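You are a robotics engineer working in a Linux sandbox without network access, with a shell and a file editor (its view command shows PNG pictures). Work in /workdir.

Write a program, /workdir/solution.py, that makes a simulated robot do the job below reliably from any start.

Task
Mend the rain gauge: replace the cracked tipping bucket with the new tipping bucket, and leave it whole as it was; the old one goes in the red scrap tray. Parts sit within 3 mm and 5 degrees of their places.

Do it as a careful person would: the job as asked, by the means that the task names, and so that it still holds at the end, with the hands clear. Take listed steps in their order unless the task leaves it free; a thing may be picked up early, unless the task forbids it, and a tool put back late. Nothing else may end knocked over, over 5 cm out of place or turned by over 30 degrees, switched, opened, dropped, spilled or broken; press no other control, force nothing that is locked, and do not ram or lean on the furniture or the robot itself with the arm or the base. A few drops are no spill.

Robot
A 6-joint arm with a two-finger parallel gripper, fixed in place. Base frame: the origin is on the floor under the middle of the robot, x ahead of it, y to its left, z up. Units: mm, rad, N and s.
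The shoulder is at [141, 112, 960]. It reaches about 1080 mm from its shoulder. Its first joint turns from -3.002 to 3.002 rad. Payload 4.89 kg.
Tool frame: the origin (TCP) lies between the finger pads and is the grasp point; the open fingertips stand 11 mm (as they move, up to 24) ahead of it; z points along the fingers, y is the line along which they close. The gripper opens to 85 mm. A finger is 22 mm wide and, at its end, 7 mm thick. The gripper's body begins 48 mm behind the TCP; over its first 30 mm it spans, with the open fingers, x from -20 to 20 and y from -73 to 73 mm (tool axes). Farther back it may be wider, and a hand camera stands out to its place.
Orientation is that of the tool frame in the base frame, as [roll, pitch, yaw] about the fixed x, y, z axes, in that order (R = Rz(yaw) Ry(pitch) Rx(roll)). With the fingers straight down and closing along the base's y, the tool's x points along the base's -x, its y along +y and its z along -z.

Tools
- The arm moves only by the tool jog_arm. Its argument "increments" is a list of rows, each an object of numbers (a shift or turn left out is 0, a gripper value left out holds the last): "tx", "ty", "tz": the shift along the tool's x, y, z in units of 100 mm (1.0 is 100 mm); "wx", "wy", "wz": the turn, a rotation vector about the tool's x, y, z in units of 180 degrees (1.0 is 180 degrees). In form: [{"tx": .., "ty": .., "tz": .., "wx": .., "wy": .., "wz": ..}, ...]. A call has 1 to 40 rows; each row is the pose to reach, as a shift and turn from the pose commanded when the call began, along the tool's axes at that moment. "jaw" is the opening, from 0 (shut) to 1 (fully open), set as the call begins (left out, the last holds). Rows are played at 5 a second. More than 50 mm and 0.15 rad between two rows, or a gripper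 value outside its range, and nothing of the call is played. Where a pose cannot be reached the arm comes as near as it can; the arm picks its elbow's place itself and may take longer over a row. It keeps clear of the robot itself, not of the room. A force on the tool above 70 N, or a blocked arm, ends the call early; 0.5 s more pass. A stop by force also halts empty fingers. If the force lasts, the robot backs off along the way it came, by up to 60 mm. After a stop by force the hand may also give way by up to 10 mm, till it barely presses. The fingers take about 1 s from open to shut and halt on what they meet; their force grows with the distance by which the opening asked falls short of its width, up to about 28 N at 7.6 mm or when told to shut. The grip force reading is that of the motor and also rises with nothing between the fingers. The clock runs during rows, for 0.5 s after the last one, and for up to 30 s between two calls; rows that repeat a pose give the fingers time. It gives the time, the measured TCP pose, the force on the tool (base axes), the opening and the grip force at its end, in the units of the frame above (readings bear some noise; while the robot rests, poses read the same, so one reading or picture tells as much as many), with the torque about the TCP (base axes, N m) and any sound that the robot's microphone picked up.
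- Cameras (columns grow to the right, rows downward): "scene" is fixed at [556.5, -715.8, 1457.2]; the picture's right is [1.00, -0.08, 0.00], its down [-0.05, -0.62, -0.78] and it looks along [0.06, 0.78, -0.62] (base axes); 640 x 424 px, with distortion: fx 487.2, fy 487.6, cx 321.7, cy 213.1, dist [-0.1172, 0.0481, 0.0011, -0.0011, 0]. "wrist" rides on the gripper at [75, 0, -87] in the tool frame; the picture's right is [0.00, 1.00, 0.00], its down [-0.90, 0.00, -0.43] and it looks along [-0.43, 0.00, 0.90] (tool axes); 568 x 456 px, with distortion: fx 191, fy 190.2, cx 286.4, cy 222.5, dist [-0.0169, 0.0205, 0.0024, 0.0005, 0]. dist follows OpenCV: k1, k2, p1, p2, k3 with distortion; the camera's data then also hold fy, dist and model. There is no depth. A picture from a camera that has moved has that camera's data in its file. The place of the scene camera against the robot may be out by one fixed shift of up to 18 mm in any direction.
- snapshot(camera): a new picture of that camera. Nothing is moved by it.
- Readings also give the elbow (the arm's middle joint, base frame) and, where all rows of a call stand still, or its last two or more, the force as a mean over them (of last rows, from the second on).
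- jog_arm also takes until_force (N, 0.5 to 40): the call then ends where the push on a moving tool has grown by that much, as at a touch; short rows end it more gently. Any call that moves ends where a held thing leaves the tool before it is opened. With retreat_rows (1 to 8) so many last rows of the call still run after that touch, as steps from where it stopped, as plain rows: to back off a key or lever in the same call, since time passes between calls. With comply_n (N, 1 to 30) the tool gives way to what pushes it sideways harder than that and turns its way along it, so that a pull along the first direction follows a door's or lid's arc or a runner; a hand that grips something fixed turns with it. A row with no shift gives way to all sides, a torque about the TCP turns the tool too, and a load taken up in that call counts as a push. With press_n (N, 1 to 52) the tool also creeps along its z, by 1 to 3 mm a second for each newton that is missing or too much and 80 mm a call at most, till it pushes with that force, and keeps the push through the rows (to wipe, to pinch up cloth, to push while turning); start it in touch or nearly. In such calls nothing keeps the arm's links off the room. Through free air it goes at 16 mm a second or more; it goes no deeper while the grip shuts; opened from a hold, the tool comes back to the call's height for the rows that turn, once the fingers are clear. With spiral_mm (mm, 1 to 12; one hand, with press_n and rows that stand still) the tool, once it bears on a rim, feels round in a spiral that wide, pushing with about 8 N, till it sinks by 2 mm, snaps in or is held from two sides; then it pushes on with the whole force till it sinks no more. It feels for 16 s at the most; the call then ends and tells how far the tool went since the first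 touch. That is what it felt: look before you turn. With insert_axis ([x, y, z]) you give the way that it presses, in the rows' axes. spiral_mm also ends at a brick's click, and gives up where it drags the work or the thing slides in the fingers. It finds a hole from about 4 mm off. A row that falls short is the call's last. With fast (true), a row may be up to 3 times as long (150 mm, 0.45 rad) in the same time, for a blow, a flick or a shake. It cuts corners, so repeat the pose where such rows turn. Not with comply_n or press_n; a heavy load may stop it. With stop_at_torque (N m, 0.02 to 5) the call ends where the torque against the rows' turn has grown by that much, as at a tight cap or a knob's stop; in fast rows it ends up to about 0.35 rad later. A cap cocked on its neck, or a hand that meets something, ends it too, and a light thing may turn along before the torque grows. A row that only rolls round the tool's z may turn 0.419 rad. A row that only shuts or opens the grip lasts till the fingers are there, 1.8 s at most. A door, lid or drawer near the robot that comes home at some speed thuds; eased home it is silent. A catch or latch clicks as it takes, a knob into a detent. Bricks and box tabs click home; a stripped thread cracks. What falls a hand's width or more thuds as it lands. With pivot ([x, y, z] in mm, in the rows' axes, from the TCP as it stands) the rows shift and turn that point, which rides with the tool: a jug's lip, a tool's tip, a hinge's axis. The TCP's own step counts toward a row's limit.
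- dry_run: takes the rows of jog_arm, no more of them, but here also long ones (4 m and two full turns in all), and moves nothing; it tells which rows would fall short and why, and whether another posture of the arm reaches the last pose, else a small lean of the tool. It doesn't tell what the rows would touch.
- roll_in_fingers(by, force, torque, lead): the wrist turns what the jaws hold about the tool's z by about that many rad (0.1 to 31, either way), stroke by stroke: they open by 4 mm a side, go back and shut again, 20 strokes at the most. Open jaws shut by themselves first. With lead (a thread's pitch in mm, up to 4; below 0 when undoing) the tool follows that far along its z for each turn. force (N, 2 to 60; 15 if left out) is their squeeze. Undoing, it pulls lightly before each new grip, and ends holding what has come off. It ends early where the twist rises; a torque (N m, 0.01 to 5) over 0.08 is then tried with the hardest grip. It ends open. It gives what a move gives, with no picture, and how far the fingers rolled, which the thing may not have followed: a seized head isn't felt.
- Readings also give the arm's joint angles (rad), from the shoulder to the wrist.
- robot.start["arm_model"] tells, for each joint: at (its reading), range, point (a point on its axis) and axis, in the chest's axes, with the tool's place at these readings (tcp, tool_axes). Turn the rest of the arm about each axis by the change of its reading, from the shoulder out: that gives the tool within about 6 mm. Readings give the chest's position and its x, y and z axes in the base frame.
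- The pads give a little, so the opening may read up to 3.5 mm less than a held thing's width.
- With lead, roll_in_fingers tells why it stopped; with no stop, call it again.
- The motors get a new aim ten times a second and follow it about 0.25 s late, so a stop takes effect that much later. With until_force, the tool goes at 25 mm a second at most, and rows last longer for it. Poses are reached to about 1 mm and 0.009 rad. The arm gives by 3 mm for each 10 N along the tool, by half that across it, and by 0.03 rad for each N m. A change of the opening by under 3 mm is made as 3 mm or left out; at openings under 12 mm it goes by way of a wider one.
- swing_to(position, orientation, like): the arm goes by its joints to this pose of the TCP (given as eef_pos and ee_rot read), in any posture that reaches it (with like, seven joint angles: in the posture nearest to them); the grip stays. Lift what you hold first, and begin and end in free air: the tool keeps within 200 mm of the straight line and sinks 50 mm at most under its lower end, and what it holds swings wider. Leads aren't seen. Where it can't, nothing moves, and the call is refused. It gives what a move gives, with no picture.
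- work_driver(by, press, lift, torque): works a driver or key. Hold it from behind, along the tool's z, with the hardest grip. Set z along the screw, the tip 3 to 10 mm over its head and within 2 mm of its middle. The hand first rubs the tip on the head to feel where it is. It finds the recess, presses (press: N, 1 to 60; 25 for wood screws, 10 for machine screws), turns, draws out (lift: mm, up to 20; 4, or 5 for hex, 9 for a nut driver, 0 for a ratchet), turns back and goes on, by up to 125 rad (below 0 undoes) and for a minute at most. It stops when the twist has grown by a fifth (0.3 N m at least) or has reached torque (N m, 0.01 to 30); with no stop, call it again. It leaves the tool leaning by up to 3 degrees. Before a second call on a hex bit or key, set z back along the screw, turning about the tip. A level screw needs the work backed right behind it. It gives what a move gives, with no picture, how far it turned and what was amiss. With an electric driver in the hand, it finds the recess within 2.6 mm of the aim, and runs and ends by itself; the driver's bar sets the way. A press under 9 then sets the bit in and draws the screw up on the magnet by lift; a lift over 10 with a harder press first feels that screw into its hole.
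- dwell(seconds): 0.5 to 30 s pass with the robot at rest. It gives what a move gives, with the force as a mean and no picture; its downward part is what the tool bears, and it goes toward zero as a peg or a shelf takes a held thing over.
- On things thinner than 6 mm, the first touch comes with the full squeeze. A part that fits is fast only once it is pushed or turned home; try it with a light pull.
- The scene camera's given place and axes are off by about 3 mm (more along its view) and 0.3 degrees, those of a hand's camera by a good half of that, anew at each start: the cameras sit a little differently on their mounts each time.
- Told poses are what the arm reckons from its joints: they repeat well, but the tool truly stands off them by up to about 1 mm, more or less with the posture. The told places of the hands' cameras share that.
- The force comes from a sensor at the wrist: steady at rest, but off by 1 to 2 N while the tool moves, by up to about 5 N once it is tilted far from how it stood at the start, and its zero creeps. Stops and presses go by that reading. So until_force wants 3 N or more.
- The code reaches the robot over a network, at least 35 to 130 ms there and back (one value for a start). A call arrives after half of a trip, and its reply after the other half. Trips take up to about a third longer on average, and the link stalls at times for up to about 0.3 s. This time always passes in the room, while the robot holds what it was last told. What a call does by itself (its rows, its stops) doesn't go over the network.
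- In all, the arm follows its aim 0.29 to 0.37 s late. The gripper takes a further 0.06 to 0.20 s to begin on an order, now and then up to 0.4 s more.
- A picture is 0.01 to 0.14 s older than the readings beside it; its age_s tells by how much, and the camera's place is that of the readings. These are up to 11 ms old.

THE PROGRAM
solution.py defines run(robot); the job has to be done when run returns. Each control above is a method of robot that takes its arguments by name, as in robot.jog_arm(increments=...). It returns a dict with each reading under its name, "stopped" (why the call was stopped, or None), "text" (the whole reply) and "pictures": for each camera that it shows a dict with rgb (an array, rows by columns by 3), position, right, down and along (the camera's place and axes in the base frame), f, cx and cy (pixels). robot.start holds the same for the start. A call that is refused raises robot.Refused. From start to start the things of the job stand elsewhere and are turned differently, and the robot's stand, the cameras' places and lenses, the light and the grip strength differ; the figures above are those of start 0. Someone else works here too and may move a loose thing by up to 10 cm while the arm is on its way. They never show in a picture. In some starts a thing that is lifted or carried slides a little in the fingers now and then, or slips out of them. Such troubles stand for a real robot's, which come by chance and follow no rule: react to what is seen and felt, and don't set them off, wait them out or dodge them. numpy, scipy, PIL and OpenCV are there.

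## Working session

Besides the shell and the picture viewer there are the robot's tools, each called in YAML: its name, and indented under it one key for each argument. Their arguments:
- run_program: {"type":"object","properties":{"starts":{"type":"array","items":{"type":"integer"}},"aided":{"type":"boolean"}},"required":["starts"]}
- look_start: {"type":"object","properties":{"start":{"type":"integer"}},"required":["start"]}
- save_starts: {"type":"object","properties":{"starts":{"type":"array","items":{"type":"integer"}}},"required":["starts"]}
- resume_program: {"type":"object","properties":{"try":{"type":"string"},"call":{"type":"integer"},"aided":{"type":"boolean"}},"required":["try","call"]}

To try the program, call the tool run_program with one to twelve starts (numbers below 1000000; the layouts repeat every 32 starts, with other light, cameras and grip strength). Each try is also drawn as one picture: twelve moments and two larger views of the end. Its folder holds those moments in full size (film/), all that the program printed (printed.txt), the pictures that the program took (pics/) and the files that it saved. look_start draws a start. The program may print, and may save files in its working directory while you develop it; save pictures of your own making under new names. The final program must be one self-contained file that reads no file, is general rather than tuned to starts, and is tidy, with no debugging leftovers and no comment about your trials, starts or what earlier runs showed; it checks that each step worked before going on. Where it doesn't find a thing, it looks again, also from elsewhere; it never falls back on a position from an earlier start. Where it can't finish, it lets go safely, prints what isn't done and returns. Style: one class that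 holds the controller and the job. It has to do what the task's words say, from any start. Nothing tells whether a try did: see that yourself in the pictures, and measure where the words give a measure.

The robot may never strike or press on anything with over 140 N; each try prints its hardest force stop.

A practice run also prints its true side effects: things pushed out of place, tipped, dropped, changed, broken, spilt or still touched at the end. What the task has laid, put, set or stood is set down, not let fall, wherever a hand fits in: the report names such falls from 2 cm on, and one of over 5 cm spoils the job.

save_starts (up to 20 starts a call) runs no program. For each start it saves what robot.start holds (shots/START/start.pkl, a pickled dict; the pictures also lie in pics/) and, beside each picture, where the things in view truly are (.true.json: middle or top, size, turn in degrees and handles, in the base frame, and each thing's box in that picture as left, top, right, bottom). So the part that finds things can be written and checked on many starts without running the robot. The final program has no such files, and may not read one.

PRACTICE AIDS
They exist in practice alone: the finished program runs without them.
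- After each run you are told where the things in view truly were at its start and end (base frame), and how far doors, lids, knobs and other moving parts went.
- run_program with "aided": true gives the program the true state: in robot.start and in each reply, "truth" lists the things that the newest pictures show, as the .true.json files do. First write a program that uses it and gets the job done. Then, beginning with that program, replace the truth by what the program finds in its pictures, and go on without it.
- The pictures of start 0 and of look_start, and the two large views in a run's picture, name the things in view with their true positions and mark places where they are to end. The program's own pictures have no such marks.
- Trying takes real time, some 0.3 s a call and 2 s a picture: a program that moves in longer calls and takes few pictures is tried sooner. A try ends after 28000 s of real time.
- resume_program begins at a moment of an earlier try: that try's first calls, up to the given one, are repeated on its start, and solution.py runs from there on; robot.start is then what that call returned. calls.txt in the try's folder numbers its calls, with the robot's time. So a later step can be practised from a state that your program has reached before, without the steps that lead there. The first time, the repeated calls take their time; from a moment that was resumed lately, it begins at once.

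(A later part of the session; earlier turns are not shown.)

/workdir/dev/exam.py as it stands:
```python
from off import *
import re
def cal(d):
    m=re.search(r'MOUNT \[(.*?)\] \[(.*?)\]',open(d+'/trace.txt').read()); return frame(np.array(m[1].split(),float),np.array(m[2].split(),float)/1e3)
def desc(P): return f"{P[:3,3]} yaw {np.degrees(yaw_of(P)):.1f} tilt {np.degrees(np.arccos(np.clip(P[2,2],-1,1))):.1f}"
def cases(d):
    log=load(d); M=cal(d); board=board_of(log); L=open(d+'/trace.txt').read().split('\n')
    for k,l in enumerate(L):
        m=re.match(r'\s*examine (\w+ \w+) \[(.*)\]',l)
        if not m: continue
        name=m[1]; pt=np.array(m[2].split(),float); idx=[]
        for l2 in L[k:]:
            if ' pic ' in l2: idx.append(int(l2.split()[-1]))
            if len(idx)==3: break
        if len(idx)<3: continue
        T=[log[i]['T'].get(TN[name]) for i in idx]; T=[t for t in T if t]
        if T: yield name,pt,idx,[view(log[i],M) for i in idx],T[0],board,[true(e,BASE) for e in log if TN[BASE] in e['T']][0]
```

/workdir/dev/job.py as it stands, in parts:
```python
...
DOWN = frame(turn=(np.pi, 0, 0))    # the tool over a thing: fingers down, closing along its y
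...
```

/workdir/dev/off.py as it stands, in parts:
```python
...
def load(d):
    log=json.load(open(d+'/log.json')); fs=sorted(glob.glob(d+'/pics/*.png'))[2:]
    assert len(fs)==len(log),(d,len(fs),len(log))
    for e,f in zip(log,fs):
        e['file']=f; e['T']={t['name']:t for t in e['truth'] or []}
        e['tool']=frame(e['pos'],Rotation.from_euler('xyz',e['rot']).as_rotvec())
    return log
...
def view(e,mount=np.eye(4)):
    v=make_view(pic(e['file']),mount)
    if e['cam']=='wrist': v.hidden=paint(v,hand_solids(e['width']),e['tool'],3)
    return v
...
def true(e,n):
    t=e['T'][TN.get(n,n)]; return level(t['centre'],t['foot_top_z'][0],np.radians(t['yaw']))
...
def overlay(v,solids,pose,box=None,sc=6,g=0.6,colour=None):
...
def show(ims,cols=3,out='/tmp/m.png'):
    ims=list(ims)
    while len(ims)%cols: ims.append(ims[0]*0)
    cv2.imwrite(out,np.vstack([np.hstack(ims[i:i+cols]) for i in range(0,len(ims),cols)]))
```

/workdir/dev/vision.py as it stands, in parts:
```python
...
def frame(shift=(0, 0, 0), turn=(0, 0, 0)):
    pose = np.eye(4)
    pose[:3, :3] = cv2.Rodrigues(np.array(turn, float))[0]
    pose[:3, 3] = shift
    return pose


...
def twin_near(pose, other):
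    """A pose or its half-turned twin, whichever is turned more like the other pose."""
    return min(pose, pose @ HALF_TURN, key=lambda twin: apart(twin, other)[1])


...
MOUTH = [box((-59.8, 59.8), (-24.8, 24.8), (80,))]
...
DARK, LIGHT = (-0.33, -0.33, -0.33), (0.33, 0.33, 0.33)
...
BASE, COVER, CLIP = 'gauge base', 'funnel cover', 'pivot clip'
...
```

run_program:
  starts: [202,207,231,239,241,232,233,234]
  aided: true

```text
start 202: the program ran to its end; ended at 423 s after 209 calls; force stops 0; side effects: none; picture: runs/030_start202/film.png
truly, at the start (base frame, mm): rain gauge base middle [823.0, -430.0, 757.0], turned -140.0 degrees; new tipping bucket middle [667.0, -404.0, 749.0], turned 95.0 degrees; funnel cover middle [823.0, -430.0, 794.0], turned -140.0 degrees; scrap top [615.0, -588.0, 742.0], turned 180.0 degrees; logger switch middle [140.0, -777.0, 815.0], slid to 0.0 (shut 0.0, open 22.0); red plug middle [372.0, -613.0, 736.0], turned -90.0 degrees; blue plug middle [400.0, -574.0, 736.0], turned -90.0 degrees; green plug middle [370.0, -691.0, 735.0], turned -90.0 degrees; yellow plug middle [400.0, -652.0, 736.0], turned -90.0 degrees
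truly, at the end (base frame, mm): rain gauge base middle [823.0, -430.0, 757.0], turned -140.0 degrees; new tipping bucket middle [667.0, -404.0, 749.0], turned 95.0 degrees; pivot clip middle [823.0, -430.0, 781.0], turned -140.0 degrees; funnel cover middle [556.0, -427.0, 778.0], turned 85.0 degrees; cracked tipping bucket middle [822.0, -429.0, 779.0], turned -139.0 degrees; scrap top [615.0, -588.0, 742.0], turned -180.0 degrees; grey kit board middle [875.0, -498.0, 734.0], turned -180.0 degrees; red scrap tray middle [615.0, -588.0, 753.0], turned -180.0 degrees; leaflet middle [800.0, -823.0, 863.0], turned -180.0 degrees
truly, parts that move: logger switch slides from 0 (shut) to 22 (open) mm: 0 at the start, 0 to 0 on the way, 0 at the end

start 207: the program ran to its end; ended at 434 s after 209 calls; force stops 0; side effects: none; picture: runs/030_start207/film.png
truly, at the start (base frame, mm): rain gauge base middle [755.0, -567.0, 757.0], turned -134.0 degrees; new tipping bucket middle [599.0, -463.0, 749.0], turned -74.0 degrees; funnel cover middle [755.0, -567.0, 794.0], turned -134.0 degrees; scrap top [504.0, -586.0, 742.0], turned 180.0 degrees
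truly, at the end (base frame, mm): rain gauge base middle [755.0, -567.0, 757.0], turned -134.0 degrees; new tipping bucket middle [599.0, -463.0, 749.0], turned -74.0 degrees; pivot clip middle [755.0, -567.0, 781.0], turned -134.0 degrees; funnel cover middle [716.0, -407.0, 778.0], turned 16.0 degrees; cracked tipping bucket middle [755.0, -567.0, 779.0], turned -134.0 degrees; scrap top [504.0, -586.0, 742.0], turned 180.0 degrees; grey kit board middle [764.0, -496.0, 734.0], turned 180.0 degrees; leaflet middle [682.0, -804.0, 863.0], turned 178.0 degrees; red scrap tray middle [504.0, -586.0, 753.0], turned 180.0 degrees

start 231: the program ran to its end; ended at 438 s after 210 calls; force stops 0; side effects: none; picture: runs/030_start231/film.png
truly, at the start (base frame, mm): rain gauge base middle [355.0, 789.0, 757.0], turned -79.0 degrees; new tipping bucket middle [320.0, 568.0, 749.0], turned -9.0 degrees; funnel cover middle [355.0, 789.0, 794.0], turned -79.0 degrees; scrap top [486.0, 554.0, 742.0], turned -91.0 degrees
truly, at the end (base frame, mm): rain gauge base middle [355.0, 789.0, 757.0], turned -79.0 degrees; new tipping bucket middle [320.0, 568.0, 749.0], turned -9.0 degrees; pivot clip middle [355.0, 789.0, 781.0], turned -79.0 degrees; funnel cover middle [487.0, 737.0, 778.0], turned -79.0 degrees; cracked tipping bucket middle [355.0, 788.0, 779.0], turned -79.0 degrees; scrap top [486.0, 554.0, 742.0], turned -91.0 degrees; grey kit board middle [400.0, 816.0, 734.0], turned -91.0 degrees; red scrap tray middle [486.0, 554.0, 753.0], turned -91.0 degrees; leaflet middle [713.0, 806.0, 863.0], turned -89.0 degrees

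start 239: the program ran to its end; ended at 439 s after 210 calls; force stops 0; side effects: none; picture: runs/030_start239/film.png
truly, at the start (base frame, mm): rain gauge base middle [755.0, -567.0, 757.0], turned -134.0 degrees; new tipping bucket middle [599.0, -463.0, 749.0], turned -74.0 degrees; funnel cover middle [755.0, -567.0, 794.0], turned -134.0 degrees; scrap top [504.0, -586.0, 742.0], turned 180.0 degrees; blue plug middle [300.0, -574.0, 736.0], turned -90.0 degrees; red plug middle [272.0, -613.0, 736.0], turned -90.0 degrees
truly, at the end (base frame, mm): rain gauge base middle [755.0, -567.0, 757.0], turned -134.0 degrees; new tipping bucket middle [599.0, -463.0, 749.0], turned -74.0 degrees; pivot clip middle [755.0, -567.0, 781.0], turned -134.0 degrees; funnel cover middle [714.0, -406.0, 778.0], turned 16.0 degrees; cracked tipping bucket middle [754.0, -568.0, 779.0], turned -134.0 degrees; scrap top [504.0, -586.0, 742.0], turned 180.0 degrees; grey kit board middle [764.0, -496.0, 734.0], turned 180.0 degrees; leaflet middle [682.0, -804.0, 863.0], turned 178.0 degrees; red scrap tray middle [504.0, -586.0, 753.0], turned 180.0 degrees

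start 241: the program ran to its end; ended at 533 s after 263 calls; force stops 0; side effects: none; picture: runs/030_start241/film.png
truly, at the start (base frame, mm): rain gauge base middle [318.0, 737.0, 757.0], turned -64.0 degrees; new tipping bucket middle [476.0, 697.0, 749.0], turned 84.0 degrees; funnel cover middle [318.0, 737.0, 794.0], turned -64.0 degrees; scrap top [321.0, 536.0, 742.0], turned 141.0 degrees
truly, at the end (base frame, mm): rain gauge base middle [318.0, 737.0, 757.0], turned -64.0 degrees; new tipping bucket middle [476.0, 697.0, 749.0], turned 84.0 degrees; pivot clip middle [318.0, 737.0, 781.0], turned -64.0 degrees; funnel cover middle [501.0, 429.0, 778.0], turned -94.0 degrees; cracked tipping bucket middle [318.0, 737.0, 779.0], turned -64.0 degrees; scrap top [321.0, 536.0, 742.0], turned 141.0 degrees; grey kit board middle [395.0, 715.0, 734.0], turned -90.0 degrees; red scrap tray middle [321.0, 536.0, 753.0], turned 141.0 degrees; leaflet middle [710.0, 658.0, 863.0], turned -94.0 degrees
Trouble: something is in the way of the funnel cover.

start 232: the program ran to its end; ended at 438 s after 210 calls; force stops 0; side effects: none; picture: runs/030_start232/film.png
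truly, at the start (base frame, mm): rain gauge base middle [764.0, -440.0, 757.0], turned 165.0 degrees; new tipping bucket middle [458.0, -364.0, 749.0], turned -136.0 degrees; funnel cover middle [764.0, -440.0, 794.0], turned 165.0 degrees; scrap top [572.0, -548.0, 742.0], turned -92.0 degrees
truly, at the end (base frame, mm): rain gauge base middle [764.0, -440.0, 757.0], turned 165.0 degrees; new tipping bucket middle [458.0, -364.0, 749.0], turned -136.0 degrees; pivot clip middle [764.0, -440.0, 781.0], turned 165.0 degrees; funnel cover middle [394.0, -516.0, 778.0], turned -180.0 degrees; cracked tipping bucket middle [763.0, -440.0, 779.0], turned 165.0 degrees; grey kit board middle [708.0, -501.0, 734.0], turned 179.0 degrees; red scrap tray middle [572.0, -548.0, 753.0], turned -92.0 degrees; leaflet middle [652.0, -813.0, 863.0], turned 177.0 degrees

start 233: the program ran to its end; ended at 412 s after 209 calls; force stops 0; side effects: none; picture: runs/030_start233/film.png
truly, at the start (base frame, mm): rain gauge base middle [488.0, 623.0, 757.0], turned -85.0 degrees; new tipping bucket middle [298.0, 441.0, 749.0], turned 83.0 degrees; funnel cover middle [488.0, 623.0, 794.0], turned -85.0 degrees; scrap top [488.0, 415.0, 742.0], turned -90.0 degrees; red plug middle [513.0, 172.0, 736.0], turned 0.0 degrees; yellow plug middle [552.0, 200.0, 736.0], turned 0.0 degrees; blue plug middle [474.0, 200.0, 736.0], turned 0.0 degrees; green plug middle [591.0, 170.0, 735.0], turned 0.0 degrees; logger switch middle [677.0, -60.0, 815.0], slid to 0.0 (shut 0.0, open 22.0); red scrap tray middle [488.0, 415.0, 753.0], turned -90.0 degrees
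truly, at the end (base frame, mm): rain gauge base middle [489.0, 623.0, 757.0], turned -85.0 degrees; new tipping bucket middle [298.0, 441.0, 749.0], turned 83.0 degrees; pivot clip middle [489.0, 623.0, 781.0], turned -85.0 degrees; funnel cover middle [326.0, 633.0, 778.0], turned -85.0 degrees; cracked tipping bucket middle [488.0, 623.0, 779.0], turned -85.0 degrees; scrap top [488.0, 415.0, 742.0], turned -90.0 degrees; grey kit board middle [398.0, 675.0, 734.0], turned -90.0 degrees; leaflet middle [709.0, 619.0, 863.0], turned -92.0 degrees; red scrap tray middle [488.0, 415.0, 753.0], turned -90.0 degrees; blue plug middle [474.0, 200.0, 736.0], turned 0.0 degrees; yellow plug middle [552.0, 200.0, 736.0], turned 0.0 degrees
truly, parts that move: logger switch slides from 0 (shut) to 22 (open) mm: 0 at the start, 0 to 0 on the way, 0 at the end

start 234: the program ran to its end; ended at 456 s after 209 calls; force stops 0; side effects: none; picture: runs/030_start234/film.png
truly, at the start (base frame, mm): rain gauge base middle [823.0, -430.0, 757.0], turned -140.0 degrees; new tipping bucket middle [667.0, -404.0, 749.0], turned 95.0 degrees; funnel cover middle [823.0, -430.0, 794.0], turned -140.0 degrees; scrap top [615.0, -588.0, 742.0], turned 180.0 degrees; logger switch middle [140.0, -777.0, 815.0], slid to 0.0 (shut 0.0, open 22.0); red plug middle [372.0, -613.0, 736.0], turned -90.0 degrees; blue plug middle [400.0, -574.0, 736.0], turned -90.0 degrees; yellow plug middle [400.0, -652.0, 736.0], turned -90.0 degrees; green plug middle [370.0, -691.0, 735.0], turned -90.0 degrees
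truly, at the end (base frame, mm): rain gauge base middle [823.0, -430.0, 757.0], turned -140.0 degrees; new tipping bucket middle [667.0, -404.0, 749.0], turned 95.0 degrees; pivot clip middle [823.0, -430.0, 781.0], turned -140.0 degrees; funnel cover middle [557.0, -427.0, 778.0], turned 85.0 degrees; cracked tipping bucket middle [822.0, -430.0, 779.0], turned -139.0 degrees; scrap top [615.0, -588.0, 742.0], turned 180.0 degrees; grey kit board middle [875.0, -498.0, 734.0], turned -180.0 degrees; red scrap tray middle [615.0, -588.0, 753.0], turned 180.0 degrees; leaflet middle [800.0, -823.0, 863.0], turned -180.0 degrees
truly, parts that move: logger switch slides from 0 (shut) to 22 (open) mm: 0 at the start, 0 to 0 on the way, 0 at the end
```

```bash
cd /workdir && for d in runs/030_*; do echo $d; grep -E '^ *ONE' $d/trace.txt | awk '{print $3,$5,$7,$9}' | sort -k1,1n -k2,2n | awk '{printf "%s%s:%s ", ($1!=p?"  |end "$1" lean "$3": ":""), $2,$4; p=$1} END{print ""}'; grep -E '^ *TWO' $d/trace.txt | sed 's/[][]/ /g' | awk '{print $2,$4,$6,$8}' | sort -n | awk '{printf "%s(z%s):%s ", $1,$2,$4; l=$3} END{print " lean",l}'; done; grep -v -E '  fit|pic ' runs/030_start241/trace.txt | grep -B22 -A3 Trouble | cut -c1-200
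```

```text
runs/030_start202
  |end -1 lean 0.0: -2.6:9 -2.3:9 -1.7:9 -1.0:9 0.1:1 1.0:9   |end 1 lean 0.0: -1.4:9 -1.0:9 -0.8:9 -0.0:1 0.9:2 1.1:9 
-1.13(z5.8):0 -0.13(z5.9):1 0.15(z6.1):1 0.49(z5.8):2 0.83(z5.9):2 0.93(z5.8):9 1.07(z6.):9 1.28(z6.1):9  lean 0.0
runs/030_start207
  |end -1 lean 0.0: -0.2:1 -0.2:2 0.0:2 0.0:2 0.1:9 0.4:9   |end 1 lean 0.0: -1.3:0 -0.8:1 -0.8:1 -0.2:1 0.4:2 0.5:2 
-0.97(z5.4):1 -0.76(z5.6):1 -0.48(z5.4):1 -0.47(z5.3):1 0.03(z5.3):0 0.08(z5.6):0 0.65(z5.4):1 1.08(z5.5):1  lean 0.0
runs/030_start231
  |end -1 lean 0.0: -1.0:0 -0.8:0 -0.6:1 -0.1:1 0.2:9 0.3:9   |end 1 lean 0.0: -1.8:9 -1.1:0 -0.8:0 0.3:2 1.0:1 1.1:0 
-1.79(z5.6):9 -1.4(z5.6):2 -1.38(z5.7):9 -1.06(z5.8):1 -1.05(z5.7):2 0.74(z5.6):1 0.84(z5.6):1 0.86(z5.6):1  lean 0.0
runs/030_start232
  |end -1 lean 0.0: -2.0:9 -1.8:9 -1.0:1 -0.8:1 0.5:2 0.6:2   |end 1 lean 0.0: -1.8:9 -1.5:9 -1.4:9 -1.4:9 -1.2:9 1.1:9 
-1.89(z6.3):9 -1.04(z6.):9 -0.9(z6.1):3 -0.65(z6.):1 -0.03(z6.1):1 0.24(z6.):0 0.85(z6.):0 0.95(z5.9):1  lean 0.0
runs/030_start233
  |end -1 lean 0.0: -2.1:9 -2.1:9 -1.1:1 -1.1:1 0.1:2 0.6:9   |end 1 lean 0.0: -2.0:9 -0.0:2 0.2:2 0.7:0 0.7:1 0.7:9 
-1.62(z5.2):9 -1.45(z4.9):6 -0.83(z5.):2 -0.44(z5.):0 0.39(z4.9):0 0.47(z5.):0 1.11(z5.2):1 1.18(z5.):1  lean 0.0
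runs/030_start234
  |end -1 lean 0.0: -1.7:9 -0.7:1 -0.1:0 0.0:0 0.0:1 1.0:9   |end 1 lean 0.0: -1.6:9 -1.4:9 -1.0:9 -0.9:1 -0.3:0 0.1:1 
-0.94(z6.1):1 -0.82(z6.1):1 -0.12(z6.1):1 0.04(z5.9):0 0.43(z5.9):0 0.43(z6.):1 0.48(z6.):1 1.26(z6.4):2  lean 0.0
runs/030_start239
  |end -1 lean 0.0: -2.1:9 -1.1:9 -0.3:9 0.4:1 0.5:0 0.7:0   |end 1 lean 0.0: -2.0:9 -1.9:9 -1.8:9 -1.2:9 0.0:0 0.9:0 
-1.52(z7.):1 -1.11(z7.1):0 -0.33(z7.2):0 0.4(z7.2):2 0.69(z7.2):9 0.73(z7.1):2 1.11(z7.1):9 1.11(z7.2):6  lean 0.0
runs/030_start241
  |end -1 lean 0.0: -1.8:1 -1.6:0 -0.5:9 -0.1:9 0.3:9 0.6:9   |end 1 lean 0.0: -1.3:0 -1.3:0 -0.9:1 -0.5:2 -0.4:2 -0.2:9 
-1.56(z4.6):2 -1.2(z4.6):1 -0.07(z4.7):0 0.25(z4.6):1 0.3(z4.6):1 0.75(z4.7):1 0.88(z4.6):2 0.97(z4.6):2  lean 0.0
  pick funnel cover
    find funnel cover
      #28 t=84.3 <317.3,737.3,869.7 y-63.8 t0.3v> e=[-0.46  0.05 -0.3 ] F=[0.3, -0.1, 0.0] w=85.3 g=0.0  
      SPOT funnel cover <317.8,737.0,754.4 y-63.8 t0.0> TRUE [318.0, 737.0, 794.0] z[754.0, 834.0] y-64.0 t0
    #30 t=86.1 <317.5,737.0,869.9 y-63.9 t0.4v> e=[-0.12 -0.27 -0.01] F=[0.2, 0.2, -0.2] w=74.5 g=0.2  
    #31 t=90.0 <317.8,737.3,813.1 y-63.9 t0.4v> e=[-0.02  0.3   0.7 ] F=[-0.1, -0.2, 0.3] w=74.5 g=0.2  
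    GAP 0.7
    SPOT funnel cover <317.8,737.3,754.4 y-63.8 t0.0> TRUE [318.0, 737.0, 794.0] z[754.0, 834.0] y-64.0 t0
    grip funnel cover 54
      #33 t=92.2 <317.5,737.1,813.4 y-63.9 t0.4v> e=[-0.31  0.01  0.79] F=[-0.4, -0.2, 2.8] w=54.0 g=38.3  
      #34 t=94.0 <317.3,736.9,826.4 y-63.9 t0.4v> e=[-0.51 -0.19 -0.21] F=[-0.2, -0.3, -0.9] w=54.0 g=38.5  ['heard: pop']
  put_down <500.6,519.1,738.0 y-93.8 t0.0>
    #35 t=96.1 <317.5,737.0,881.2 y-63.9 t0.4v> e=[-0.31 -0.09  0.23] F=[0.1, -0.2, -1.0] w=54.0 g=38.2  
    HOLD funnel cover [-7.12 -0.12 63.64] [-0.01 -5.12  0.04] <314.4,743.8,817.6 y-64.0 t5.5> TRUE [319.0, 737.0, 852.0] z[812.0, 892.0] y-64.0 t0
    #37 t=97.3 <317.6,736.9,891.0 y-63.9 t0.4v> e=[-0.12 -0.16 -0.11] F=[-0.1, -0.3, -0.9] w=54.0 g=38.5  
    #38 t=102.1 <500.2,519.1,890.7 y-93.8 t0.4v> e=[-0.44  0.03 -0.41] F=[-0.2, 0.2, -0.7] w=54.0 g=38.8  
    HOLD funnel cover [-6.57 -0.17 64.98] [-0.01 -4.45  0.05] <500.9,526.1,825.8 y-93.8 t4.9> TRUE [501.0, 519.0, 861.0] z[821.0, 902.0] y-94.0 t0
    #40 t=106.7 <500.3,518.2,819.3 y-93.8 t4.5v> e=[-0.07  0.57  0.01] F=[-0.1, 0.0, -0.7] w=54.0 g=38.4  
    GAP 0.0 foot [275.91  67.93  -0.39]
    #41 t=108.9 <500.9,517.4,812.3 y-93.8 t4.4v> e=[ 0.53 -0.23 21.01] F=[-0.4, -0.1, 0.4] w=54.0 g=37.7 STOP 
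    GAP 21.0 foot [276.85  68.3   -7.39]
    #42 t=110.2 <500.8,517.5,837.5 y-93.8 t4.5v> e=[ 0.45 -0.26  0.24] F=[-0.3, -0.2, -0.9] w=54.0 g=38.3  
PRINT Trouble: something is in the way of the funnel cover.
recover
  put_down <500.6,429.1,738.0 y-93.8 t0.0>
    HOLD funnel cover [-5.92 -0.17 65.7 ] [-0.01 -3.92  0.06] <500.9,518.2,771.5 y-93.9 t0.6> TRUE [501.0, 515.0, 808.0] z[763.0, 853.0] y-94.0 t5
```

```bash
cd /workdir
grep -A48 'put_down <500.6,519' runs/030_start241/trace.txt | grep -E 'fit|pic|HOLD' | cut -c1-170; cat > /tmp/h.py <<'EOF'
from exam import *
d='runs/030_start241'; log=load(d); M=cal(d)
L=[l.strip() for l in open(d+'/trace.txt')]
k=[i for i,l in enumerate(L) if l.startswith('put_down <500.6,519')][0]
i=int([l for l in L[k:] if ' pic ' in l][0].split()[-1]); e=log[i]; v=view(e,M)
P=true(e,COVER); P=twin_near(P,e['tool']@DOWN)
hold=frame((-7.12,-.12,63.64),np.radians((0,-5.12,0)))@DOWN
ims=[overlay(v,MOUTH,e['tool']@hold,(0,-56,568,512),600/568,colour=DARK),overlay(v,MOUTH,e['tool']@frame((0,0,69.3))@DOWN,(0,-56,568,512),600/568,colour=DARK)]
show(ims,2)
EOF
PYTHONPATH=$PYTHONPATH:dev python3 /tmp/h.py
```

```text
    #36 pic 14
      fit 0.00 <317.8,737.4,876.7 y-63.9 t0.0>
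      fit 0.85 <316.9,739.5,871.8 y-63.9 t5.7>
    HOLD funnel cover [-7.12 -0.12 63.64] [-0.01 -5.12  0.04] <314.4,743.8,817.6 y-64.0 t5.5> TRUE [319.0, 737.0, 852.0] z[812.0, 892.0] y-64.0 t0
    #39 pic 15
      fit 0.93 <500.7,521.6,880.0 y-93.8 t0.0>
    HOLD funnel cover [-6.57 -0.17 64.98] [-0.01 -4.45  0.05] <500.9,526.1,825.8 y-93.8 t4.9> TRUE [501.0, 519.0, 861.0] z[821.0, 902.0] y-94.0 t0
    #43 pic 16
      fit 0.98 <500.9,518.8,825.6 y-93.8 t5.0>
    HOLD funnel cover [-5.92 -0.17 65.7 ] [-0.01 -3.92  0.06] <500.9,518.2,771.5 y-93.9 t0.6> TRUE [501.0, 515.0, 808.0] z[763.0, 853.0] y-94.0 t5
    #46 pic 17
      fit 1.00 <500.7,428.4,826.6 y-93.8 t5.1>
    HOLD funnel cover [-5.18 -0.2  66.33] [-0.01 -3.37  0.09] <500.7,427.3,772.4 y-93.9 t1.2> TRUE [501.0, 424.0, 810.0] z[765.0, 855.0] y-94.0 t5
    #57 pic 18
      #59 pic 19
      #61 pic 20
      #63 pic 21Traceback (most recent call last):
  File "/tmp/h.py", line 6, in <module>
    P=true(e,COVER); P=twin_near(P,e['tool']@DOWN)
                                             ^^^^
NameError: name 'DOWN' is not defined
```

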